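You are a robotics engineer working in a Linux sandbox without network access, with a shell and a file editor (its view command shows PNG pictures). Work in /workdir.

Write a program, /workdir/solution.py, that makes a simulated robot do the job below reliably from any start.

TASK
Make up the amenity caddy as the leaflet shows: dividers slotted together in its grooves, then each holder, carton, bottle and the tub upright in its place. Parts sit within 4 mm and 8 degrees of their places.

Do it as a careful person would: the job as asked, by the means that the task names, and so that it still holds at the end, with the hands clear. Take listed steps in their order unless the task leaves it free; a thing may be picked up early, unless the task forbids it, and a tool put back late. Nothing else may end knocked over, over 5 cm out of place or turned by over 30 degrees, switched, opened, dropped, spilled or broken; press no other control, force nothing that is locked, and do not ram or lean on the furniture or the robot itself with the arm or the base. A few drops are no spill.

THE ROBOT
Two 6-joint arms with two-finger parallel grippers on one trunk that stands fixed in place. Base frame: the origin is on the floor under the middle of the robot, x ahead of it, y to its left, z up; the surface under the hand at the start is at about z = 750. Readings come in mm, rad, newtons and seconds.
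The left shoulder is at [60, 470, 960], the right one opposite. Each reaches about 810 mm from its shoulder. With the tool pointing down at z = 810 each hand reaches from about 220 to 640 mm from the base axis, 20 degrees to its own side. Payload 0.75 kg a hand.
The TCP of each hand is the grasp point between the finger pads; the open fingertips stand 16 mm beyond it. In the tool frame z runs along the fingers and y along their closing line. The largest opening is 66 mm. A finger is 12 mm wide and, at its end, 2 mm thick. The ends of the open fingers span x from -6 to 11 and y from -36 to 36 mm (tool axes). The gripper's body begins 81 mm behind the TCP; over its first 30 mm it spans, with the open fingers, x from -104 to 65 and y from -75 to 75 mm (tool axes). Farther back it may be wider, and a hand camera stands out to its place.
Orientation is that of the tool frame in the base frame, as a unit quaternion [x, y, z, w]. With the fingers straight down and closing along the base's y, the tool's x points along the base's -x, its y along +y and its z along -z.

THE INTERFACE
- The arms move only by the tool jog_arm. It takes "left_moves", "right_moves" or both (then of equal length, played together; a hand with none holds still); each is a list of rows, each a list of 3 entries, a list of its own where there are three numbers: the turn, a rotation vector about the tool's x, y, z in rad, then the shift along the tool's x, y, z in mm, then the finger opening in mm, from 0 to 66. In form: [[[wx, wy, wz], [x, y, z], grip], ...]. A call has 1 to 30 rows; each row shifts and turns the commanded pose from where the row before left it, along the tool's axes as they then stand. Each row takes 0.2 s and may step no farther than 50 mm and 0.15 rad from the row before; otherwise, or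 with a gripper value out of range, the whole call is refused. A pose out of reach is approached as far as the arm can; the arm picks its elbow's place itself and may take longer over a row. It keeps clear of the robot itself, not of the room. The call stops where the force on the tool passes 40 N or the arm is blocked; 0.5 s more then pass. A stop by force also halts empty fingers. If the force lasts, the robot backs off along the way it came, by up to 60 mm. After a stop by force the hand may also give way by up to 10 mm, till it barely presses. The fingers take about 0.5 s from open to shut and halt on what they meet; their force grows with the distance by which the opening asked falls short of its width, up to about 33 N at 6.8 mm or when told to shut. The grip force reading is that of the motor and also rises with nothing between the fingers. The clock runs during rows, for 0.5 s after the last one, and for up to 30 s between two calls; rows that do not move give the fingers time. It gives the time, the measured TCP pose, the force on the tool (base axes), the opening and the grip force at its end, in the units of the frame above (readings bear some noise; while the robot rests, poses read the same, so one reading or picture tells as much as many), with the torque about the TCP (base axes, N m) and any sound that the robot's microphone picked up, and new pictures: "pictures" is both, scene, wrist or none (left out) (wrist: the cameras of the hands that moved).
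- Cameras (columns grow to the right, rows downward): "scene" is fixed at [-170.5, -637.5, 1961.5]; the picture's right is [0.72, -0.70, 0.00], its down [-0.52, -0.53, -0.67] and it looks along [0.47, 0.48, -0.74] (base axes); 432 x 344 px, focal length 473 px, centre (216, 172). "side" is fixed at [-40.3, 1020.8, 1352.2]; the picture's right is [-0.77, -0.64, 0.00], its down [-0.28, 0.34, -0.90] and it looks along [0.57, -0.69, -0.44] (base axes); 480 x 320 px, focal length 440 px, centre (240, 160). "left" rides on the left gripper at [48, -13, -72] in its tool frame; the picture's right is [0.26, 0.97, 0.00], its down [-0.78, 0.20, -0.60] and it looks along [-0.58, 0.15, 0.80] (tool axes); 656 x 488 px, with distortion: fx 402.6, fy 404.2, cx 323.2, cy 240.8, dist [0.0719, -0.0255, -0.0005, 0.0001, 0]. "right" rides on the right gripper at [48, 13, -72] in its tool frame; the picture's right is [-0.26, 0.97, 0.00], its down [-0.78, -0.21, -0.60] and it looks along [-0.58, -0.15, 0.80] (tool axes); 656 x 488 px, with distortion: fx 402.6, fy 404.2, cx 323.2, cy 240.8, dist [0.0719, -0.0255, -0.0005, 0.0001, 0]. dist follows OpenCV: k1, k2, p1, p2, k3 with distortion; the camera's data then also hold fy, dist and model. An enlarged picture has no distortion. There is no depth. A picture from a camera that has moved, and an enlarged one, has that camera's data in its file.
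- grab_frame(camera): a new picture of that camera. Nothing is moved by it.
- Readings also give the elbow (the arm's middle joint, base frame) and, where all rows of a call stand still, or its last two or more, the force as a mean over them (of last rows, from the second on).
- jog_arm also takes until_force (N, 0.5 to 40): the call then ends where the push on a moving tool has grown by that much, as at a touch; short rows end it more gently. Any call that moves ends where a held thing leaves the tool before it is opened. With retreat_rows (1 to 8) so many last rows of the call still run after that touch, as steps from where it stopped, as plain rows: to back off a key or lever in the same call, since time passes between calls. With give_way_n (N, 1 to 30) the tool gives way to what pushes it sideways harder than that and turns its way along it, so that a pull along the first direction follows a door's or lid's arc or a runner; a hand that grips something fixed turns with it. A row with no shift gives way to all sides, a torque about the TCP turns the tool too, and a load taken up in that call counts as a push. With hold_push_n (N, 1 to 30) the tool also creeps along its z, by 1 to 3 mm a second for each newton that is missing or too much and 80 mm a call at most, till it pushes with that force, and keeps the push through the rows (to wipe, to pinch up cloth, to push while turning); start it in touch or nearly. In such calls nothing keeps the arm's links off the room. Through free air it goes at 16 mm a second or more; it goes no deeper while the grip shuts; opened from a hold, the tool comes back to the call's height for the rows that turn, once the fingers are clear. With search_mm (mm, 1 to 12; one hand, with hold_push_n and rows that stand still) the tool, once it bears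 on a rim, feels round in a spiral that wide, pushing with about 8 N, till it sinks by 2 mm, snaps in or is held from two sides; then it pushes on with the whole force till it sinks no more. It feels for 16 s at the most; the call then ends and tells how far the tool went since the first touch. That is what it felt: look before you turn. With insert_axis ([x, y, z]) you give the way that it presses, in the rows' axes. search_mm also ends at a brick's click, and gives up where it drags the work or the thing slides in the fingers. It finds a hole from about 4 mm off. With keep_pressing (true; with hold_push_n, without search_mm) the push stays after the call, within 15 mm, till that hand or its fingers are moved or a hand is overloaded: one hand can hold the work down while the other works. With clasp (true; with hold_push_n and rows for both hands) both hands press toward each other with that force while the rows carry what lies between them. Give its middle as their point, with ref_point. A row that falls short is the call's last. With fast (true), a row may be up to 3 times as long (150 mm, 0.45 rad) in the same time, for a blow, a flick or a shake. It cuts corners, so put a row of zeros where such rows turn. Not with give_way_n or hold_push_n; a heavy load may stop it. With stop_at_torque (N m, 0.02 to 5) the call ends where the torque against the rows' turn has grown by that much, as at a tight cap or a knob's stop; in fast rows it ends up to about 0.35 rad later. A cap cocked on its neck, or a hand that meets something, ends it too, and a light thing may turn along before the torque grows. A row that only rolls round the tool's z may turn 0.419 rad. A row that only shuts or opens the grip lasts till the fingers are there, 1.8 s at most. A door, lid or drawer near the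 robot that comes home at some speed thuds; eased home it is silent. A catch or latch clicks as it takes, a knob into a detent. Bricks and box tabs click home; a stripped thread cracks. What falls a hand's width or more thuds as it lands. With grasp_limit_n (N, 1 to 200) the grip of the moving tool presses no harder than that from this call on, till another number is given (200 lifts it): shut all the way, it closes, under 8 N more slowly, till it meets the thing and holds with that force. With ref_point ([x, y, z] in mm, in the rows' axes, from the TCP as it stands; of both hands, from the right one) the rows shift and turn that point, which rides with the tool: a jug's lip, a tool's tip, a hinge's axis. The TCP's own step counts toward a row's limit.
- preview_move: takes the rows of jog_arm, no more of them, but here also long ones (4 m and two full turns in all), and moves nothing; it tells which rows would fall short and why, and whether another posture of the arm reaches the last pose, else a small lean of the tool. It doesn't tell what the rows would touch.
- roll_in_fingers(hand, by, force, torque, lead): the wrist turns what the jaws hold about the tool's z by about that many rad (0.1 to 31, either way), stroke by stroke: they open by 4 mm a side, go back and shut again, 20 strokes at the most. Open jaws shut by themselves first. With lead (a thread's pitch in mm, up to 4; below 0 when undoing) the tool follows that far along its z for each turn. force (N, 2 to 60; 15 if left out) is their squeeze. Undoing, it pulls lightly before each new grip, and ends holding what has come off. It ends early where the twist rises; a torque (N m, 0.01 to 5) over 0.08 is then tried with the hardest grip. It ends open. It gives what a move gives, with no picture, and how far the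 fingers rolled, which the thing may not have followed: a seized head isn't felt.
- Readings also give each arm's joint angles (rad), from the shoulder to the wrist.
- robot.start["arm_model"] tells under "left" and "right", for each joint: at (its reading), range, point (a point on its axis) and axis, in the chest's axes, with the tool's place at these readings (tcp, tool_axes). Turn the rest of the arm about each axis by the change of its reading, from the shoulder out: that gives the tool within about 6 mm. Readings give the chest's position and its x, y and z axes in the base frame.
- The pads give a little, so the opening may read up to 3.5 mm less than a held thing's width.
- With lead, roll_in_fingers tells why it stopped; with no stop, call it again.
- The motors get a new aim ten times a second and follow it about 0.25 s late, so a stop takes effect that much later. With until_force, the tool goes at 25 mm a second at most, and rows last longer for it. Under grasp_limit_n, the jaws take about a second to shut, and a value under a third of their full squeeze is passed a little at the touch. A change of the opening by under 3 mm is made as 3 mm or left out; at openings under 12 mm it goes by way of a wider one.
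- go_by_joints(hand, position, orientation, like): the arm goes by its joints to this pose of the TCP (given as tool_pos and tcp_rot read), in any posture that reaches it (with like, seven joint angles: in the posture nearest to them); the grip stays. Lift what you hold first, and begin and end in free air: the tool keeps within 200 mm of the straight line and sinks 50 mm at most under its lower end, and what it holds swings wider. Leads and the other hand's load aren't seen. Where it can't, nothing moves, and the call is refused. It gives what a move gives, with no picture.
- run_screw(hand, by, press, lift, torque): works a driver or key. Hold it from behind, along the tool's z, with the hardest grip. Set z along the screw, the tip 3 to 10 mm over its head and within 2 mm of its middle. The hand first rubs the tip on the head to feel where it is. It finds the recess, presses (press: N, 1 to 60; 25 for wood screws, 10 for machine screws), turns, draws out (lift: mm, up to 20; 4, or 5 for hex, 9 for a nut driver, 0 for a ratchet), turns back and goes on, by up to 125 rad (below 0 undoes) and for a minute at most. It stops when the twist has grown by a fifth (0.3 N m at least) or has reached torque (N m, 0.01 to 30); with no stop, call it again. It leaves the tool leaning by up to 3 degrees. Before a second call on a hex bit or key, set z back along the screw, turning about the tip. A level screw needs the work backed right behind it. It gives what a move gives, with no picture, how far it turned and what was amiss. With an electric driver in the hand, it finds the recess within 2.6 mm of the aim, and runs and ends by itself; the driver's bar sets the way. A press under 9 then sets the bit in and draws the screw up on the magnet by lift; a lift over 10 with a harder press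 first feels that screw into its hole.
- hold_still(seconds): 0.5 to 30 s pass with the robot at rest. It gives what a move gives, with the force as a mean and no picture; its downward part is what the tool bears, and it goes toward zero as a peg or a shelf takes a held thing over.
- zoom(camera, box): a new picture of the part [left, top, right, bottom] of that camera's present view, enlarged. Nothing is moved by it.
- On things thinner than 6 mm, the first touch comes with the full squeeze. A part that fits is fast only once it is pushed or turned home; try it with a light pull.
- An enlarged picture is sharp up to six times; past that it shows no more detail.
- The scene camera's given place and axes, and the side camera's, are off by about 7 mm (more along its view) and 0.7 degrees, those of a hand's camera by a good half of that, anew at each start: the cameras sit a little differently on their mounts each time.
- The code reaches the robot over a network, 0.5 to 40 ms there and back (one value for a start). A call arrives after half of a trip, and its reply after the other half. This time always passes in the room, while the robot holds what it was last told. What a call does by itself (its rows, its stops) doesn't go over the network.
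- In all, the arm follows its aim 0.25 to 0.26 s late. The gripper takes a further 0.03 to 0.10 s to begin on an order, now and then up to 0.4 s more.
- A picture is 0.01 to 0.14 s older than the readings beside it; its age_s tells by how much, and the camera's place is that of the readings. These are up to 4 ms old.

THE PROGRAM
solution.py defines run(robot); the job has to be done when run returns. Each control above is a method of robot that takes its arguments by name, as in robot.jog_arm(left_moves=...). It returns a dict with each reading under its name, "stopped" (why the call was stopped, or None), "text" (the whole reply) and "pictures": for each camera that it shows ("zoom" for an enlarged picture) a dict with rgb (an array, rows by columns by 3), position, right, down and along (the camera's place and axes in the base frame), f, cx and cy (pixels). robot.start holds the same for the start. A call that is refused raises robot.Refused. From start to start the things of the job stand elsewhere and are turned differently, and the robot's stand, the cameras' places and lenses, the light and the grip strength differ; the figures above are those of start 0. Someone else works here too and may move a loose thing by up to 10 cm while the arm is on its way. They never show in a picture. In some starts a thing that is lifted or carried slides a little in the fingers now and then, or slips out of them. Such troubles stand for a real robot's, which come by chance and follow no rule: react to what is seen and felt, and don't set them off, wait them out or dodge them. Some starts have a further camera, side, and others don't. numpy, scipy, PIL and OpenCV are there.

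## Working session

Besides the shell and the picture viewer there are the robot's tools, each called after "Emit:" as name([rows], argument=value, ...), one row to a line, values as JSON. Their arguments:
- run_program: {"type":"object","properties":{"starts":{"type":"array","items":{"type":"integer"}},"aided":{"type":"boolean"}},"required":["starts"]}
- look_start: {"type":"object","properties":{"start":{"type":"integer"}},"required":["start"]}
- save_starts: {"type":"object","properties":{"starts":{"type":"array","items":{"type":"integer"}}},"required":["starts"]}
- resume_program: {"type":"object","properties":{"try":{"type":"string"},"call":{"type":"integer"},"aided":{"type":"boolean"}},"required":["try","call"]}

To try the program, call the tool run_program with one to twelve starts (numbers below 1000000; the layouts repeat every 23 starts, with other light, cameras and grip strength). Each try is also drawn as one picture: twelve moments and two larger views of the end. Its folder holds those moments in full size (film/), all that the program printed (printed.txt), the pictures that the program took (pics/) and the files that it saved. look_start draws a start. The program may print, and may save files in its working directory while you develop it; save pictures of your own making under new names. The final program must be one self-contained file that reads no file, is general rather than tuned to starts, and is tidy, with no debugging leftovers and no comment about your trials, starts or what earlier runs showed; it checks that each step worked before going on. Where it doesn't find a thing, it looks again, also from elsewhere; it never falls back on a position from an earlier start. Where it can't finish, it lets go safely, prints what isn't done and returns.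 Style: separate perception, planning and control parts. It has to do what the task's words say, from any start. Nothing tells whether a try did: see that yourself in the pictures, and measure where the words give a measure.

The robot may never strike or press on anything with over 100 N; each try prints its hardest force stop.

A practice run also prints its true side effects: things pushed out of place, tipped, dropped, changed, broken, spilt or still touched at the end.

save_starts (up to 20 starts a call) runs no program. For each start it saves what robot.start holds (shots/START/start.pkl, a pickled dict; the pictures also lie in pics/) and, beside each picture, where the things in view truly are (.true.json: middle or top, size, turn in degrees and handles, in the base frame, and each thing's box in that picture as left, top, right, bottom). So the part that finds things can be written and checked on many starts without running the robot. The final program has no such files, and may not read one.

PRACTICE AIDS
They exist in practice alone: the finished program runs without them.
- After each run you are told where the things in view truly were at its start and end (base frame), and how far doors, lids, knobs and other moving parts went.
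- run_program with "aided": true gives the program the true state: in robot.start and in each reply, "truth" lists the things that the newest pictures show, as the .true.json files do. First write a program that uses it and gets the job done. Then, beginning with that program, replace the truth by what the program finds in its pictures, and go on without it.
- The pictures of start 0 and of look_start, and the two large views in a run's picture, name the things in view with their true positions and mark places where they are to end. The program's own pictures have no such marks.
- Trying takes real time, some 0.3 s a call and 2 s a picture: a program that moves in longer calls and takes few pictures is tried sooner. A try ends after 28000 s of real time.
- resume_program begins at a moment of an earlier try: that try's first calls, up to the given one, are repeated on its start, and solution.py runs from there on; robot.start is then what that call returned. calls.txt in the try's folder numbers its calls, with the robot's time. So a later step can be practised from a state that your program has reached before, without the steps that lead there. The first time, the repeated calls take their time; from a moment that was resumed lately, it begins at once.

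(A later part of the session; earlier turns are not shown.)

View /workdir/tmp/a.jpg

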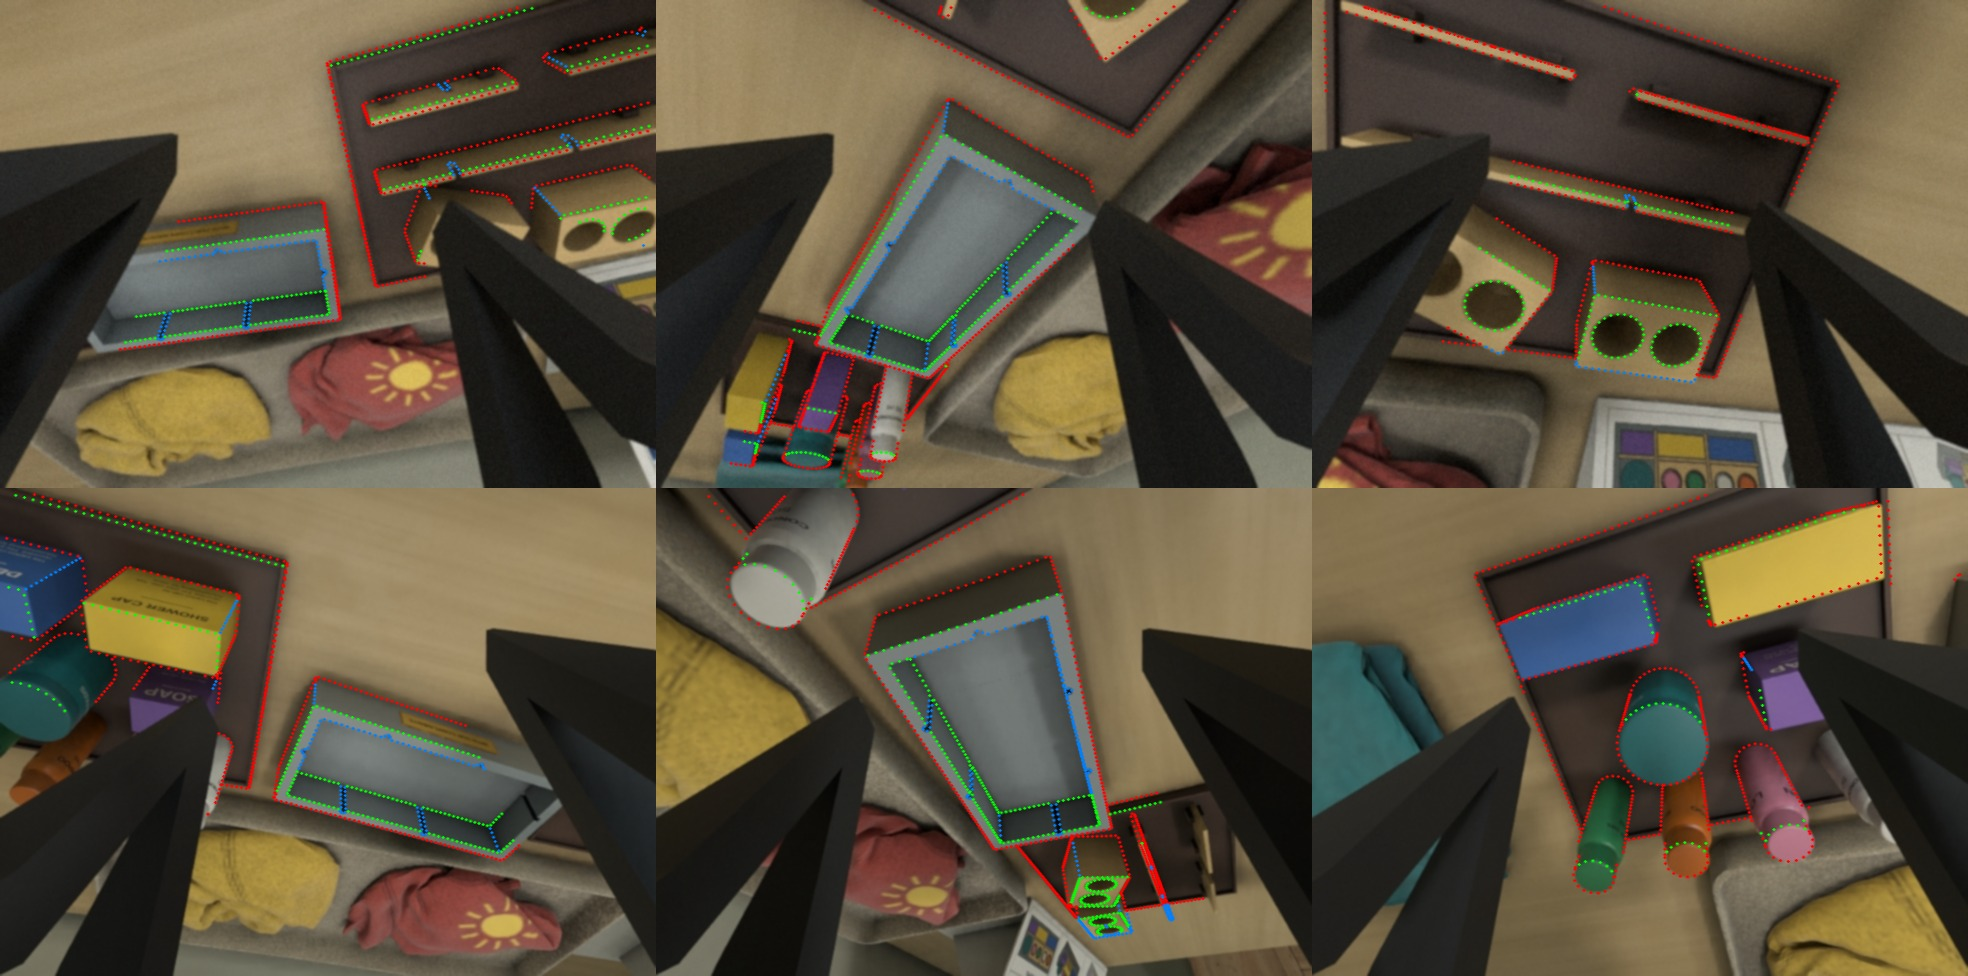

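```bash
cd /workdir; ls; cat build.sh; wc -l src/* dev/*.py; cat src/a_head.py
```

```text
build.sh
dev
pics
runs
shots
solution.py
src
start0
tmp
#!/bin/bash
cd /workdir; cat src/[a-z]_*.py > dev/sol.py
if [ -n "$1" ]; then cat dev/sol.py "$@" > solution.py; else cp dev/sol.py solution.py; fi
  147 src/a_head.py
  137 src/b_models.py
  270 src/c_vision.py
   26 dev/base0.py
   31 dev/dbg.py
   43 dev/k.py
   17 dev/kin0.py
  554 dev/sol.py
 1225 total
"""Make up the amenity caddy as its leaflet shows.

The caddy is drawn to where both arms reach it, filled in the leaflet's order and slid back.
One hand carries each part while the other hand's camera watches it go in.

Parts of this file: geometry, models, perception, planning, control, job.
Units are mm, rad and s. A pose is a 4 x 4 matrix; a twist is a small turn about a
thing's origin followed by a shift, both along the base's axes.
"""
import itertools
from collections import namedtuple

import cv2
import numpy as np
from scipy.ndimage import gaussian_filter1d, maximum_filter1d
from scipy.spatial import ConvexHull
from scipy.spatial.transform import Rotation


# ======================================================================================
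# Geometry
# ======================================================================================

X, Y, Z = np.eye(3)
DEG = np.pi / 180


def unit(v):
    return v / np.maximum(np.linalg.norm(v, axis=-1, keepdims=True), 1e-12)


def skew(v):
    return np.array([[0, -v[2], v[1]], [v[2], 0, -v[0]], [-v[1], v[0], 0]], float)


def spin(turn):
    """Rotation matrix of a rotation vector."""
    return cv2.Rodrigues(np.asarray(turn, float))[0]


def turn_of(rotation):
    return Rotation.from_matrix(rotation).as_rotvec()


def frame(rotation=np.eye(3), place=(0, 0, 0)):
    pose = np.eye(4)
    pose[:3, :3], pose[:3, 3] = rotation, place
    return pose


def upright(place, yaw=0.0):
    return frame(spin(Z * yaw), place)


def inverse(pose):
    return frame(pose[:3, :3].T, -pose[:3, :3].T @ pose[:3, 3])


def carry(pose, points):
    """Points of a thing's own frame in the frame that its pose is given in."""
    return np.asarray(points, float) @ pose[:3, :3].T + pose[:3, 3]


def shifted(pose, shift):
    return frame(pose[:3, :3], pose[:3, 3] + shift)


def nudged(pose, twist):
    return frame(spin(twist[:3]) @ pose[:3, :3], pose[:3, 3] + twist[3:])


def twist_between(start, end):
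    return np.r_[turn_of(end[:3, :3] @ start[:3, :3].T), end[:3, 3] - start[:3, 3]]


def lever(offset):
    """Turns a twist about one point into the same motion about a point offset from it."""
    matrix = np.eye(6)
    matrix[3:, :3] = -skew(offset)
    return matrix


def yaw_of(pose):
    return np.arctan2(pose[1, 0], pose[0, 0])


def tilt_of(pose):
    return np.arccos(np.clip(pose[2, 2], -1, 1))


def wrapped(angle, period=2 * np.pi):
    return (angle + period / 2) % period - period / 2


def spread(turn, shift):
    """Covariance of a twist from its standard deviations (numbers or triples)."""
    return np.diag(np.r_[np.broadcast_to(turn, 3), np.broadcast_to(shift, 3)].astype(float) ** 2)


class Solid:
    """A convex piece of a thing. The tone tells how light it is beside the thing's paint."""

    def __init__(self, corners, tone=1.0):
        self.corners = np.array(corners, float)
        planes = np.unique(ConvexHull(self.corners).equations.round(7), axis=0)
        self.normals, self.offsets = planes[:, :3], planes[:, 3]
        self.tone = tone

    def distance(self, points):
        """About how far the points lie outside; below zero inside."""
        return (points @ self.normals.T + self.offsets).max(-1)

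    def hit(self, eye, rays, grown=0.0):
        """How far along each ray the solid begins (inf for a miss), and at which face."""
        slope = rays @ self.normals.T
        slope[np.abs(slope) < 1e-9] = 1e-9
        reach = (grown - self.offsets - self.normals @ eye) / slope
        entries = np.where(slope < 0, reach, -np.inf)
        enter, leave = entries.max(1), np.where(slope > 0, reach, np.inf).min(1)
        return np.where((enter < leave) & (leave > 0), enter, np.inf), entries.argmax(1)


def block(xs, ys, zs, tone=1.0):
    return Solid(list(itertools.product(xs, ys, zs)), tone)


def circle(radius, z, x=0.0, count=24):
    angles = np.arange(count) * 2 * np.pi / count
    return np.c_[x + radius * np.cos(angles), radius * np.sin(angles), np.full(count, z)]


def drum(radius, bottom, top, x=0.0, tone=1.0):
    return Solid(np.r_[circle(radius, bottom, x), circle(radius, top, x)], tone)


def rectangle(length, width, z):
    return np.array([[-length, -width, 2 * z], [length, -width, 2 * z],
                     [length, width, 2 * z], [-length, width, 2 * z]]) / 2


def loop_lines(polygon):
    return list(zip(polygon, np.roll(polygon, -1, axis=0)))


def prism_lines(polygon, depth):
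    polygon = np.array(polygon, float)
    return loop_lines(polygon) + loop_lines(polygon + depth) + list(zip(polygon, polygon + depth))
```

```bash
cd /workdir; cat src/b_models.py; cat src/c_vision.py
```

```text
# ======================================================================================
# Models: the things, the leaflet's plan and the robot
# ======================================================================================

TABLE = 750.0
TRAY_FLOOR = 5.0
CADDY_SIZE, CADDY_WALL, CADDY_FLOOR = (252.0, 116.0, 44.0), 10.0, 10.0
GROOVE_WIDTH, GROOVE_DEPTH = 5.0, 4.0
LONG_GROOVE, SHORT_GROOVES = -9.5, (-29.5, 58.5)
BORES, BORE_RADIUS = (-19.5, 19.5), 16.25


class Shape:
    """How a thing looks. Its origin is the middle of its foot, x its length and z its height.

    lines are straight edges, rings are (radius, z, x) and flanks are (radius, bottom, top) of
    round sides. period is the yaw after which it looks the same, 0 for a round thing.
    """

    def __init__(self, size, solids, lines=(), rings=(), flanks=(), period=np.pi):
        self.size = np.array(size, float)
        self.solids, self.rings, self.flanks, self.period = solids, rings, flanks, period
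        self.lines = np.array(lines, float).reshape(-1, 2, 3)
        self.corners = np.concatenate([solid.corners for solid in solids])
        self.middle = Z * size[2] / 2

    def distance(self, points):
        return np.min([solid.distance(points) for solid in self.solids], axis=0)


def box_shape(length, width, height):
    solid = block((-length / 2, length / 2), (-width / 2, width / 2), (0, height))
    return Shape((length, width, height), [solid], prism_lines(rectangle(length, width, 0), Z * height))


def basin_solids(length, width, height, wall, floor):
    x, y = length / 2, width / 2
    return ([block((-x, x), (-y, y), (0, floor))]
            + [block((-x, x), (s * y, s * (y - wall)), (0, height)) for s in (-1, 1)]
            + [block((s * x, s * (x - wall)), (-y, y), (0, height)) for s in (-1, 1)])


def notched(start, end, places, width, depth):
    """The corners along a side from start to (not with) end, with notches at these distances."""
    start, along = np.array(start, float), unit(np.subtract(end, start))
    corners = [start]
    for place in sorted(places):
        first, last = start + along * (place - width / 2), start + along * (place + width / 2)
        corners += [first, first + depth, last + depth, last]
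    return corners


def caddy_shape():
    length, width, height = CADDY_SIZE
    inner = rectangle(length - 2 * CADDY_WALL, width - 2 * CADDY_WALL, CADDY_FLOOR)
    x, y = inner[2, :2]
    sides = [([x + g for g in SHORT_GROOVES], -Y), ([y + LONG_GROOVE], X),
             ([x - g for g in SHORT_GROOVES], Y), ([y - LONG_GROOVE], -X)]
    cavity = [corner for (start, end), (places, way) in zip(loop_lines(inner), sides)
              for corner in notched(start, end, places, GROOVE_WIDTH, way * GROOVE_DEPTH)]
    lines = prism_lines(rectangle(length, width, 0), Z * height) + prism_lines(cavity, Z * (height - CADDY_FLOOR))
    return Shape(CADDY_SIZE, basin_solids(*CADDY_SIZE, CADDY_WALL, CADDY_FLOOR), lines, period=2 * np.pi)


def tray_shape(length, width):
    lines = prism_lines(rectangle(length, width, 0), Z * 11)
    return Shape((length, width, 11), basin_solids(length, width, 11, 4, TRAY_FLOOR), lines)


def divider_shape(length, top_slots=(), foot_slots=()):
    x, height = length / 2, 34.0
    face = (notched((-x, -2, 0), (x, -2, 0), [x + s for s in foot_slots], GROOVE_WIDTH, Z * 17) + [(x, -2, 0)]
            + notched((x, -2, height), (-x, -2, height), [x - s for s in top_slots], GROOVE_WIDTH, -Z * 17)
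            + [(-x, -2, height)])
    shape = Shape((length, 4, height), [block((-x, x), (-2, 2), (0, height))], prism_lines(face, Y * 4),
                  period=2 * np.pi)
    shape.slots = [(s, 26.0) for s in top_slots] + [(s, 9.0) for s in foot_slots]
    return shape


def holder_shape():
    shape = box_shape(81, 53, 48)
    shape.solids += [drum(BORE_RADIUS, 47.9, 48.02, x, tone=0.3) for x in BORES]
    shape.rings = [(BORE_RADIUS, 48.03, x) for x in BORES]
    return shape


def bottle_shape():
    body = Solid(np.r_[circle(15.5, 0), circle(15.5, 73), circle(12.5, 77)])
    return Shape((31, 31, 95), [body, drum(12.5, 77, 95)], rings=[(15.5, 0, 0), (12.5, 95, 0)],
                 flanks=[(15.5, 3, 71), (12.5, 79, 94)], period=0)


def tub_shape():
    return Shape((52, 52, 74), [drum(26, 0, 74)], rings=[(26, 0, 0), (26, 74, 0)], flanks=[(26, 2, 72)], period=0)


CADDY, HOLDER, BOTTLE, TUB = caddy_shape(), holder_shape(), bottle_shape(), tub_shape()
LONG_DIVIDER = divider_shape(239, top_slots=SHORT_GROOVES)
SHORT_DIVIDER = divider_shape(103, foot_slots=[LONG_GROOVE])
LARGE_CARTON, SMALL_CARTON = box_shape(80, 32, 68), box_shape(52, 32, 62)

# name: (shape, paint)
THINGS = {
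    'caddy': (CADDY, 'grey'),
    'fittings tray': (tray_shape(280, 230), 'brown'),
    'toiletries tray': (tray_shape(250, 230), 'brown'),
    'long divider': (LONG_DIVIDER, 'wood'),
    'first short divider': (SHORT_DIVIDER, 'wood'),
    'second short divider': (SHORT_DIVIDER, 'wood'),
    'first holder': (HOLDER, 'wood'),
    'second holder': (HOLDER, 'wood'),
    'tub': (TUB, 'teal'),
    'dental kit': (LARGE_CARTON, 'blue'),
    'shower cap': (LARGE_CARTON, 'yellow'),
    'soap': (SMALL_CARTON, 'purple'),
    'shampoo': (BOTTLE, 'orange'),
    'conditioner': (BOTTLE, 'white'),
    'shower gel': (BOTTLE, 'green'),
    'lotion': (BOTTLE, 'pink'),
}


def finger_corners(side, opening):
    """A finger is a wedge: rows of z, x from, x to, inner y, outer y (y from the pad's face)."""
    rows = [(16, -5, 5, 0, 1.5), (-34, -23.5, 23.5, 3, 24.5), (-48, -29, 29, 4, 26), (-76, -20, 20, 6, 28)]
    return [(x, side * (opening / 2 + y), z) for z, x0, x1, y0, y1 in rows for x in (x0, x1) for y in (y0, y1)]


def gripper_shape(opening):
    """The gripper in its tool frame: fingers, rail, camera mounts and wrist."""
    solids = [Solid(finger_corners(side, opening)) for side in (-1, 1)]
    solids += [block((-28, 28), (-76, 76), (-112, -76)), block((28, 66), (-24, 24), (-102, -74)),
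               block((-106, -28), (-26, 26), (-150, -88)), block((-36, 36), (-36, 36), (-225, -112))]
    return Shape((170, 152, 0), solids)


# ======================================================================================
# Perception, part 1: what one picture tells
# ======================================================================================

# paint: mean of (log R/G, log B/G, log lightness) with the table at (0.13, -0.31, 0), then
# the spreads along and across the line from grey to that colour and that of the lightness
PAINTS = {
    'wood': ((0.16, -0.42, -0.25), (0.13, 0.035, 0.50)),
    'grey': ((-0.06, 0.01, -0.40), (0.05, 0.060, 0.45)),
    'brown': ((0.19, -0.02, -0.95), (0.06, 0.050, 0.35)),
    'black': ((0.00, 0.00, -1.70), (0.12, 0.120, 0.35)),
    'white': ((0.00, -0.03, 0.10), (0.04, 0.040, 0.35)),
    'yellow': ((0.15, -1.00, -0.10), (0.20, 0.060, 0.45)),
    'orange': ((0.72, -0.80, -0.35), (0.25, 0.120, 0.45)),
    'pink': ((0.48, 0.18, -0.20), (0.12, 0.080, 0.45)),
    'purple': ((0.35, 0.60, -0.50), (0.15, 0.080, 0.45)),
    'blue': ((-0.55, 0.48, -0.45), (0.18, 0.080, 0.45)),
    'teal': ((-0.80, 0.00, -0.65), (0.28, 0.070, 0.45)),
    'green': ((-0.85, -0.50, -0.75), (0.28, 0.090, 0.45)),
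}
COLOUR_LOW, COLOUR_STEP, COLOUR_BINS = np.array([-1.9, -1.9, -2.4]), np.array([0.025, 0.025, 0.2]), (136, 124, 18)
OUTLINE, SHADING, FAINT = range(3)

Body = namedtuple('Body', 'shape paint pose grown')
Edges = namedtuple('Edges', 'pixels normals kinds slopes')
Sighting = namedtuple('Sighting', 'pose information quality count')


def paint_tables():
    """For each paint, how likely each colour bin is to show it."""
    axes = [low + step * (np.arange(bins) + 0.5) for low, step, bins in zip(COLOUR_LOW, COLOUR_STEP, COLOUR_BINS)]
    a, b, light = np.meshgrid(*axes, indexing='ij', sparse=True)
    grain = 0.012 * np.exp(-light)
    likely = {}
    for paint, (mean, (along, across, lightness)) in PAINTS.items():
        c, s = unit(np.array(mean[:2]) + 1e-6)
        along, across = np.hypot(along, grain), np.hypot(across, grain)
        far = (((a - mean[0]) * c + (b - mean[1]) * s) / along) ** 2 + ((light - mean[2]) / lightness) ** 2 \
            + (((b - mean[1]) * c - (a - mean[0]) * s) / across) ** 2
        likely[paint] = (1 + far / 6) ** -4.5 / (along * across * lightness)
    total = sum(likely.values()) + 0.3
    return {paint: (value / total).astype(np.float32) for paint, value in likely.items()}


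PAINT_TABLES = paint_tables()


def colour_of(rgb):
    logs = np.log(np.maximum(rgb, 0) + 4.0)
    light = np.log(np.maximum(rgb, 0).mean(-1) + 4.0) - np.log(130.0)
    return np.stack([logs[..., 0] - logs[..., 1], logs[..., 2] - logs[..., 1], light], -1)


def paint_chance(rgb, paint):
    bins = np.clip(((colour_of(rgb) - COLOUR_LOW) / COLOUR_STEP).astype(int), 0, np.array(COLOUR_BINS) - 1)
    return PAINT_TABLES[paint][bins[..., 0], bins[..., 1], bins[..., 2]]


def white_balance(rgb):
    """Gains that give the table, which fills much of the picture, its standard colour."""
    pixels = cv2.GaussianBlur(rgb, (0, 0), 2)[::4, ::4].reshape(-1, 3).astype(float)
    a, b, light = colour_of(pixels).T
    wooden = (a > 0) & (a < 0.3) & (b < -0.17) & (b > -0.48) & (light > -1)
    table = np.median(pixels[wooden], axis=0) if wooden.mean() > 0.03 else np.array([150.0, 131.0, 95.0])
    return (np.array([150.0, 131.0, 95.0]) / table).astype(np.float32)


class View:
    """A picture and its camera. pose starts as the robot reads it and is then corrected."""

    def __init__(self, picture, gains):
        self.rgb = cv2.GaussianBlur(picture['rgb'].astype(np.float32), (0, 0), 0.7) * gains
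        self.size = np.array(self.rgb.shape[1::-1])
        axes = np.column_stack([picture['right'], picture['down'], picture['along']])
        self.pose = frame(Rotation.from_matrix(axes).as_matrix(), picture['position'])
        self.focal = np.array([picture['f'], picture.get('fy', picture['f'])], float)
        self.centre = np.array([picture['cx'], picture['cy']]) - 0.5
        self.dist = np.array(picture.get('dist', np.zeros(5)), float)

    @property
    def eye(self):
        return self.pose[:3, 3]

    def distorted(self, flat):
        k1, k2, p1, p2, k3 = self.dist
        x, y = flat[..., 0], flat[..., 1]
        r = np.minimum(x * x + y * y, 1.5)
        gain = 1 + r * (k1 + r * (k2 + r * k3))
        return np.stack([x * gain + 2 * p1 * x * y + p2 * (r + 2 * x * x),
                         y * gain + p1 * (r + 2 * y * y) + 2 * p2 * x * y], -1)

    def project(self, points):
        local = (points - self.eye) @ self.pose[:3, :3]
        flat = local[..., :2] / np.maximum(local[..., 2:], 1e-3)
        return self.distorted(np.clip(flat, -20, 20)) * self.focal + self.centre

    def rays(self, pixels):
        seen = flat = (pixels - self.centre) / self.focal
        for _ in range(4):
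            flat = flat + seen - self.distorted(flat)
        return unit(np.c_[flat, np.ones(len(flat))] @ self.pose[:3, :3].T)

    def shows(self, pixels, margin=3):
        return ((pixels >= margin) & (pixels < self.size - 1 - margin)).all(-1)

    def colours(self, pixels):
        """Colours at a table (rows by columns by 2) of pixel places."""
        pixels = pixels.astype(np.float32)
        return cv2.remap(self.rgb, pixels[..., 0], pixels[..., 1], cv2.INTER_CUBIC, borderMode=cv2.BORDER_REPLICATE)


def cast(eye, rays, bodies):
    """For each ray: how far it gets, the index of the body that it meets (or -1) and the lightness there."""
    depth, met, light = np.full(len(rays), np.inf), np.full(len(rays), -1), np.ones(len(rays))
    for index, body in enumerate(bodies):
        rotation = body.pose[:3, :3]
        origin, local = (eye - body.pose[:3, 3]) @ rotation, rays @ rotation
        for solid in body.shape.solids:
            if solid.distance(origin) < body.grown:
                continue
            ways = unit(solid.corners - origin)
            axis = unit(ways.mean(0))
            cone = (ways @ axis).min()
            near = np.flatnonzero(local @ axis >= (cone - 1e-4 - 0.05 * (body.grown > 0) if cone > 0.3 else -1))
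            if len(near):
                reach, face = solid.hit(origin, local[near], body.grown)
                first = reach < depth[near]
                near = near[first]
                depth[near], met[near] = reach[first], index
                light[near] = solid.tone * (0.5 + 0.5 * np.maximum(solid.normals[face[first]] @ rotation[2], 0))
    return depth, met, light


def edge_points(shape, eye, step):
    """Points and tangents along a shape's edges as seen from eye, all in the shape's frame."""
    lines = list(shape.lines)
    for radius, bottom, top in shape.flanks:
        off = np.arccos(min(radius / max(np.hypot(*eye[:2]), 1e-6), 1))
        for angle in np.arctan2(eye[1], eye[0]) + np.array([-off, off]) if off else ():
            side = radius * np.array([np.cos(angle), np.sin(angle), 0])
            lines.append((side + Z * bottom, side + Z * top))
    points, tangents = [], []
    for start, end in lines:
        length = np.linalg.norm(end - start)
        count = max(int(length / step), 1)
        points.append(start + np.outer((np.arange(count) + 0.5) / count, end - start))
        tangents.append(np.tile((end - start) / length, (count, 1)))
    for radius, z, x in shape.rings:
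        ring = circle(radius, z, x, max(int(2 * np.pi * radius / step), 16))
        points.append(ring)
        tangents.append(np.cross(Z, ring - (x, 0, z)) / radius)
    return np.concatenate(points), np.concatenate(tangents)


def trace(view, body, others):
    """The edges that a body should show, each with its normal pointing off its paint or its lighter face.

    slopes tell by how many pixels each moves along its normal under a twist of the body.
    """
    eye = carry(inverse(body.pose), view.eye)
    pixel = max(np.linalg.norm(eye - body.shape.middle), 80) / view.focal[0]
    points, tangents = edge_points(body.shape, eye, min(6 * pixel, 5))
    points, tangents = carry(body.pose, points), tangents @ body.pose[:3, :3].T
    pixels = view.project(points)
    inside = view.shows(pixels, 6)
    points, tangents, pixels = points[inside], tangents[inside], pixels[inside]
    gradient = np.stack([view.project(points + 0.01 * axis) - pixels for axis in np.eye(3)], -1) / 0.01
    along = np.einsum('nij,nj->ni', gradient, tangents)
    normals = unit(along[:, ::-1] * (1, -1))
    bodies = [body] + others
    rays = np.concatenate([unit(points - view.eye)] + [view.rays(pixels + s * 2 * normals) for s in (-1, 1)])
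    depth, met, light = (a.reshape(3, -1) for a in cast(view.eye, rays, bodies))
    paints = np.array([b.paint for b in bodies] + ['wood'])[met]
    hidden = np.array([b.grown > 0 for b in bodies] + [False])[met]
    distance = np.linalg.norm(points - view.eye, axis=1)
    keep = (depth[0] > distance - 0.3) & (met[1:] == 0).any(0) & ~(hidden[1:] & (depth[1:] < distance + 25)).any(0)
    keep &= np.linalg.norm(along, axis=1) * pixel > 0.2
    same = (paints[1] == paints[2])
    shaded = same & (met[1:] >= 0).all(0) & (np.abs(np.log(light[1] / light[2])) > 0.3)
    flip = np.where(same, light[2] > light[1], paints[2] == body.paint)
    normals[flip] *= -1
    pull = np.einsum('ni,nij->nj', normals, gradient)
    slopes = np.c_[np.cross(points - body.pose[:3, 3], pull), pull]
    kinds = np.where(shaded, SHADING, np.where(same, FAINT, OUTLINE))
    return Edges(pixels[keep], normals[keep], kinds[keep], slopes[keep])


def edge_evidence(view, edges, paint, reach):
    """Across each edge, pixel by pixel within reach: how much it looks like that edge (0 to 1), and where exactly."""
    offsets = np.arange(-reach - 3, reach + 4)
    places = edges.pixels[:, None] + offsets[:, None] * edges.normals[:, None]
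    along = (edges.normals[:, ::-1] * (1, -1))[:, None]
    rgb = np.mean([view.colours(places + s * along) for s in (-1.7, 0, 1.7)], axis=0)
    change = gaussian_filter1d(rgb, 0.7, axis=1, order=1)
    size = np.linalg.norm(change, axis=2)
    chance = paint_chance(gaussian_filter1d(rgb, 0.7, axis=1), paint)
    inner, outer = chance[:, :-6], chance[:, 6:]
    before, here, after = size[:, 2:-4], size[:, 3:-3], size[:, 4:-2]
    contrast = here / (np.linalg.norm(rgb[:, 3:-3], axis=2) + 40)
    darker = change[:, 3:-3].sum(2) < 0
    kinds = edges.kinds[:, None]
    fitting = np.select([kinds == OUTLINE, kinds == SHADING],
                        [np.clip(0.12 + 1.5 * (inner - outer), 0.03, 1), darker * np.minimum(0.25 + 1.5 * inner, 1)],
                        0.6 * np.minimum(0.15 + 1.5 * np.maximum(inner, outer), 1))
    peak = (here >= before) & (here > after) & view.shows(places[:, 3:-3])
    strength = peak * fitting * contrast ** 2 / (contrast ** 2 + 0.025 ** 2)
    bend = np.minimum(before - 2 * here + after, -1e-6)
    return strength, offsets[3:-3] + np.clip(0.5 * (before - after) / bend, -0.5, 0.5)


def best_guess(edges, strength, places, mean, covariance, slack, rng, count=160):
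    """The twist that explains most edges, among guesses built by matching a few edges at a time."""
    slopes, reach = edges.slopes, strength.shape[1] // 2
    twists, doubts = np.tile(mean, (count, 1)), np.tile(covariance, (count, 1, 1))
    guesses, promise = np.arange(count), strength.max(1) ** 2 + 1e-6
    for _ in range(9):
        variances = ((slopes @ doubts) * slopes).sum(2)
        picked = (np.log(promise * variances + 1e-12) + rng.gumbel(size=variances.shape)).argmax(1)
        slope, variance = slopes[picked], variances[guesses, picked] + slack ** 2
        misses = places[picked] - (slope * twists).sum(1)[:, None]
        odds = strength[picked] ** 2 * np.exp(-0.5 * misses ** 2 / variance[:, None])
        choice = (np.log(odds + 1e-30) + rng.gumbel(size=odds.shape)).argmax(1)
        lean = np.einsum('gij,gj->gi', doubts, slope) * (odds[guesses, choice] > 0.002)[:, None]
        twists += lean * (misses[guesses, choice] / variance)[:, None]
        doubts -= lean[:, :, None] * lean[:, None, :] / variance[:, None, None]
    twists[0] = mean
    tolerant = gaussian_filter1d(maximum_filter1d(strength, 2 * int(slack) + 1, axis=1), slack / 2, axis=1)
    columns = np.clip(np.rint(twists @ slopes.T).astype(int) + reach, 0, 2 * reach)
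    unlikely = (np.linalg.solve(covariance, (twists - mean).T).T * (twists - mean)).sum(1)
    return twists[(tolerant[np.arange(len(slopes)), columns].sum(1) - 0.5 * unlikely).argmax()]


def polish(edges, strength, places, twist, mean, covariance, slack):
    """Robust least squares on the nearest good edges. Gives the twist, its information and each edge's match."""
    slopes, rows, prior = edges.slopes, np.arange(len(strength)), np.linalg.inv(covariance)
    for width in np.geomspace(2 * slack, 1.2, 7):
        misses = places - (slopes @ twist)[:, None]
        matches = strength * np.exp(-0.5 * (misses / width) ** 2)
        best = matches.argmax(1)
        match = matches[rows, best]
        weights = match / (1 + (misses[rows, best] / (0.6 * width)) ** 2)
        information = (slopes.T * weights) @ slopes
        twist = np.linalg.solve(information + prior, slopes.T @ (weights * places[rows, best]) + prior @ mean)
    return twist, information, match


def locate(view, body, others, covariance):
    """Fit a body's edges to the picture, about its pose and within the covariance. None if little of it can show."""
    rng = np.random.default_rng(0)
    covariance = covariance + spread(1e-4, 0.02)
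    pose, doubt = body.pose, covariance
    for stage in range(5):
        edges = trace(view, body._replace(pose=pose), others)
        if len(edges.kinds) < 12:
            return None
        sigma = np.sqrt(((edges.slopes @ doubt) * edges.slopes).sum(1).max())
        slack = float(np.clip(sigma / 5, 1, 4))
        strength, places = edge_evidence(view, edges, body.paint, int(np.clip(3 * sigma + 3, 6, 90)))
        mean = -twist_between(body.pose, pose)
        twist = np.zeros(6) if sigma < 1.5 else best_guess(edges, strength, places, np.zeros(6), doubt, slack, rng)
        twist, information, match = polish(edges, strength, places, twist, mean, covariance, slack)
        pose = nudged(pose, twist)
        moved = np.abs(edges.slopes @ twist).max()
        if moved < 1.5 and (stage > 0 or sigma < 3):
            break
        doubt = np.linalg.inv(np.linalg.inv(covariance) + information * 6 / len(match) / (1 + moved / 4) ** 2)
    weights = np.where(edges.kinds == FAINT, 0.25, 1.0)
    return Sighting(pose, information, float(weights @ np.minimum(match / 0.5, 1) / weights.sum()), weights.sum())
```

```bash
cd /workdir; cat dev/dbg.py dev/base0.py dev/kin0.py tmp/t1.py tmp/ov.py tmp/m2.py; cat solution.py | head -80
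```

```text
import sys,glob,pickle,time,json
sys.path.insert(0,'/workdir/dev'); sys.path.insert(0,'/workdir/tmp')
from sol import *
from mont import mont
np.set_printoptions(precision=2, suppress=True, linewidth=170)
NAMES={'amenity caddy':['caddy'],'long divider':['long divider'],'short divider':['first short divider','second short divider'],'bottle holder':['first holder','second holder'],'orange shampoo bottle':['shampoo'],'white conditioner bottle':['conditioner'],'green shower gel bottle':['shower gel'],'pink lotion bottle':['lotion'],'blue dental kit carton':['dental kit'],'yellow shower cap carton':['shower cap'],'purple soap carton':['soap'],'teal cotton pad tub':['tub'],'toiletries tray':['toiletries tray'],'fittings tray':['fittings tray']}
def true_poses(things):
    P={}
    for t in things:
        for n in NAMES.get(t['name'],[]):
            if n not in P:
                P[n]=upright([*t['centre'][:2],t['foot_top_z'][0]],t['yaw']*DEG); break
    return P
def layout(s):
    from ov import truth
    T={}
    for k in (s%23,s%23+23):
        if k<40:
            for t in truth(k): T[(t['name'],tuple(t['centre']))]=t
    P=true_poses(T.values())
    if 'fittings tray' not in P: P['fittings tray']=P['long divider']@frame(place=(0,18,-5))
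    return P
def toolpose(r,h): return frame(Rotation.from_quat(r[h+'_tcp_rot']).as_matrix(),r[h+'_tool_pos'])
def overlay(view,bodies,which=None,im=None,scale=1):
    im=np.clip(view.rgb,0,255).astype('u1')[...,::-1].copy() if im is None else im
    if scale!=1: im=cv2.resize(im,None,fx=scale,fy=scale,interpolation=cv2.INTER_CUBIC)
    for i,b in enumerate(bodies):
        if b.grown>0 or (which is not None and i not in which): continue
        e=trace(view,b,bodies[:i]+bodies[i+1:])
        for p,k in zip(e.pixels,e.kinds): cv2.circle(im,tuple(np.rint(((p+.5)*scale-.5)*16).astype(int)),14,[(0,0,255),(0,255,0),(255,128,0)][k],-1,cv2.LINE_AA,4)
    return im
import numpy as np, cv2, pickle, time
from scipy.spatial.transform import Rotation as Rot
np.set_printoptions(precision=2, suppress=True, linewidth=170)
def rv(v): return Rot.from_rotvec(v).as_matrix()
def vr(R): return Rot.from_matrix(R).as_rotvec()
DOWN=np.diag([-1.,1,-1])
def tool(yaw=0,lean=0):
    return rv([0,0,np.radians(yaw)])@rv([0,-np.radians(lean),0])@DOWN
class A:
    def __init__(s,robot):
        s.robot=robot; s.r=robot.start; s.cmd={h:s.pose(h) for h in('left','right')}; s.grip={h:66 for h in s.cmd}; s.log=[]
    def pose(s,h): return np.array(s.r[h+'_tool_pos'],float), Rot.from_quat(s.r[h+'_tcp_rot']).as_matrix()
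    def rows(s,h,p,R,step=40,astep=0.12,n=None):
        p0,R0=s.cmd[h]; w=vr(R0.T@R)
        n=n or max(1,int(np.ceil(max(np.linalg.norm(p-p0)/step,np.linalg.norm(w)/astep))))
        return [[list(w/n),list((R0@rv(w*i/n)).T@(p-p0)/n),s.grip[h]] for i in range(n)]
    def go(s,h,p,R=None,grip=None,still=0,step=40,n=None,quiet=False,**kw):
        p=np.array(p,float); R=s.cmd[h][1] if R is None else R
        if grip is not None: s.grip[h]=grip
        rows=s.rows(h,p,R,step,n=n)+[[[0,0,0],[0,0,0],s.grip[h]]]*still
        t=time.time()
        s.r=s.robot.jog_arm(**{h+'_moves':rows},**kw); s.cmd[h]=(p,R)
        m,M=s.pose(h)
        s.log.append(dict(h=h,cmd=(p,R),r={k:v for k,v in s.r.items() if k!='pictures'}))
        if not quiet: print(f"t={s.r['time_s']:.1f} {h} cmd",p,'err',m-p,np.degrees(vr(M@R.T)),'F',s.r[h+'_force'],'op',s.r[h+'_opening'],s.r['stopped'] or '',f'({time.time()-t:.1f}s)')
        return s.r
def rz(a): c,s=np.cos(a),np.sin(a); return np.array([[c,-s,0],[s,c,0],[0,0,1.]])
def ry(a): c,s=np.cos(a),np.sin(a); return np.array([[c,0,s],[0,1.,0],[-s,0,c]])
L1,L2,L3,KINK=305.94,300.0,199.7,0.1974
def fk(h,q):
    s=1 if h=='right' else -1
    B=rz(s*q[0]); F=B@ry(q[1]+q[2]); R=F@rz(s*q[3])@ry(q[4])@rz(s*q[5])
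    p=np.array([60,-470*s,960.])+(B@ry(q[1]+KINK))[:,2]*L1+F[:,2]*L2+R[:,2]*L3
    return p,R
def ik(h,p,R):
    s=1 if h=='right' else -1
    w=p-R[:,2]*L3-np.array([60,-470*s,960.]); d=np.linalg.norm(w)
    if d>L1+L2-1: return None
    psi=np.arctan2(w[1],w[0]); el=np.arctan2(np.hypot(w[0],w[1]),w[2])
    a=np.arccos((L1**2+d*d-L2**2)/(2*L1*d)); b=np.arccos((L2**2+d*d-L1**2)/(2*L2*d))
    q1=el-a-KINK; q2=el+b-q1
    W=(rz(psi)@ry(q1+q2)).T@R
    return np.array([s*psi,q1,q2,s*np.arctan2(W[1,2],W[0,2]),np.arccos(np.clip(W[2,2],-1,1)),s*np.arctan2(W[2,1],-W[2,0])])
import sys; sys.path.insert(0,'dev')
from dbg import *
out=[]; ims=[]
for s in(0,3,10,21):
    S=pickle.load(open(f'runs/006_start{s}/shots.pkl','rb')); P=layout(s)
    for h in('left','right'):
        gains=white_balance(S['shots'][0]['pictures'][h]['rgb'])
        for k,r in enumerate(S['shots']):
            v=View(r['pictures'][h],gains); T=toolpose(r,h); c0=v.pose.copy()
            anchor='caddy' if k<5 else ('fittings tray' if h=='left' else 'toiletries tray')
            if anchor not in P: continue
            bodies={n:Body(*THINGS[n],p,0) for n,p in P.items()}
            g=Body(gripper_shape(66),'black',T,3)
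            Lv=lever(P[anchor][:3,3]-T[:3,3]); C=Lv@spread(3*DEG,6)@Lv.T
            t=time.time(); m=locate(v,bodies[anchor],[b for n,b in bodies.items() if n!=anchor]+[g],C); t=time.time()-t
            D=P[anchor]@inverse(m.pose); v.pose=D@v.pose; g=g._replace(pose=D@T)
            e=twist_between(T,D@T)
            print(s,h,k,f'q {m.quality:.2f} n {m.count:.0f} t {t:.2f}',e[:3]/DEG,e[3:], 'tool axes',T[:3,:3].T@e[:3]/DEG)
            if s==0 and k in(0,3,6): ims.append(overlay(v,list(bodies.values())+[g]))
cv2.imwrite('tmp/a.jpg',mont(ims,3),[1,92])
import pickle, json, numpy as np, cv2, glob
def truth(s):
    T={}
    for f in glob.glob(f'shots/{s}/pics/*.true.json'):
        for t in json.load(open(f))['things']:
            T[(t['name'],tuple(t['centre']))]=t
    return [T[k] for k in sorted(T)]
if __name__=='__main__':
  ab={'amenity caddy':'CAD','blue dental kit carton':'blu','bottle holder':'H','fittings tray':'FT','green shower gel bottle':'gr','long divider':'L','orange shampoo bottle':'or','pink lotion bottle':'pi','purple soap carton':'soap','short divider':'S','teal cotton pad tub':'tub','toiletries tray':'TT','white conditioner bottle':'wh','yellow shower cap carton':'yel'}
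  for s in range(23):
    o=[]
    for t in truth(s):
        if t['name'] in ab and ab[t['name']] not in('FT',):
            n=ab[t['name']]
            o.append(f"{n}({t['centre'][0]:.0f},{t['centre'][1]:.0f}"+(f",{t['yaw']:.0f})" if n not in('gr','or','pi','wh','tub') else ')'))
    print(s,' '.join(o))
  print({(t['name'],tuple(t['size']),tuple(t['foot_top_z'])) for s in range(40) for t in truth(s)})
import sys,cv2
sys.path.insert(0,'tmp')
from mont import mont
out=sys.argv[1]; cols=int(sys.argv[2])
cv2.imwrite(out,mont([cv2.imread(f) for f in sys.argv[3:]],cols),[1,93])
"""Make up the amenity caddy as its leaflet shows.

The caddy is drawn to where both arms reach it, filled in the leaflet's order and slid back.
One hand carries each part while the other hand's camera watches it go in.

Parts of this file: geometry, models, perception, planning, control, job.
Units are mm, rad and s. A pose is a 4 x 4 matrix; a twist is a small turn about a
thing's origin followed by a shift, both along the base's axes.
"""
import itertools
from collections import namedtuple

import cv2
import numpy as np
from scipy.ndimage import gaussian_filter1d, maximum_filter1d
from scipy.spatial import ConvexHull
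from scipy.spatial.transform import Rotation


# ======================================================================================
# Geometry
# ======================================================================================

X, Y, Z = np.eye(3)
DEG = np.pi / 180


def unit(v):
    return v / np.maximum(np.linalg.norm(v, axis=-1, keepdims=True), 1e-12)


def skew(v):
    return np.array([[0, -v[2], v[1]], [v[2], 0, -v[0]], [-v[1], v[0], 0]], float)


def spin(turn):
    """Rotation matrix of a rotation vector."""
    return cv2.Rodrigues(np.asarray(turn, float))[0]


def turn_of(rotation):
    return Rotation.from_matrix(rotation).as_rotvec()


def frame(rotation=np.eye(3), place=(0, 0, 0)):
    pose = np.eye(4)
    pose[:3, :3], pose[:3, 3] = rotation, place
    return pose


def upright(place, yaw=0.0):
    return frame(spin(Z * yaw), place)


def inverse(pose):
    return frame(pose[:3, :3].T, -pose[:3, :3].T @ pose[:3, 3])


def carry(pose, points):
    """Points of a thing's own frame in the frame that its pose is given in."""
    return np.asarray(points, float) @ pose[:3, :3].T + pose[:3, 3]


def shifted(pose, shift):
    return frame(pose[:3, :3], pose[:3, 3] + shift)


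def nudged(pose, twist):
    return frame(spin(twist[:3]) @ pose[:3, :3], pose[:3, 3] + twist[3:])


def twist_between(start, end):
    return np.r_[turn_of(end[:3, :3] @ start[:3, :3].T), end[:3, 3] - start[:3, 3]]


def lever(offset):
    """Turns a twist about one point into the same motion about a point offset from it."""
    matrix = np.eye(6)
    matrix[3:, :3] = -skew(offset)
    return matrix
```

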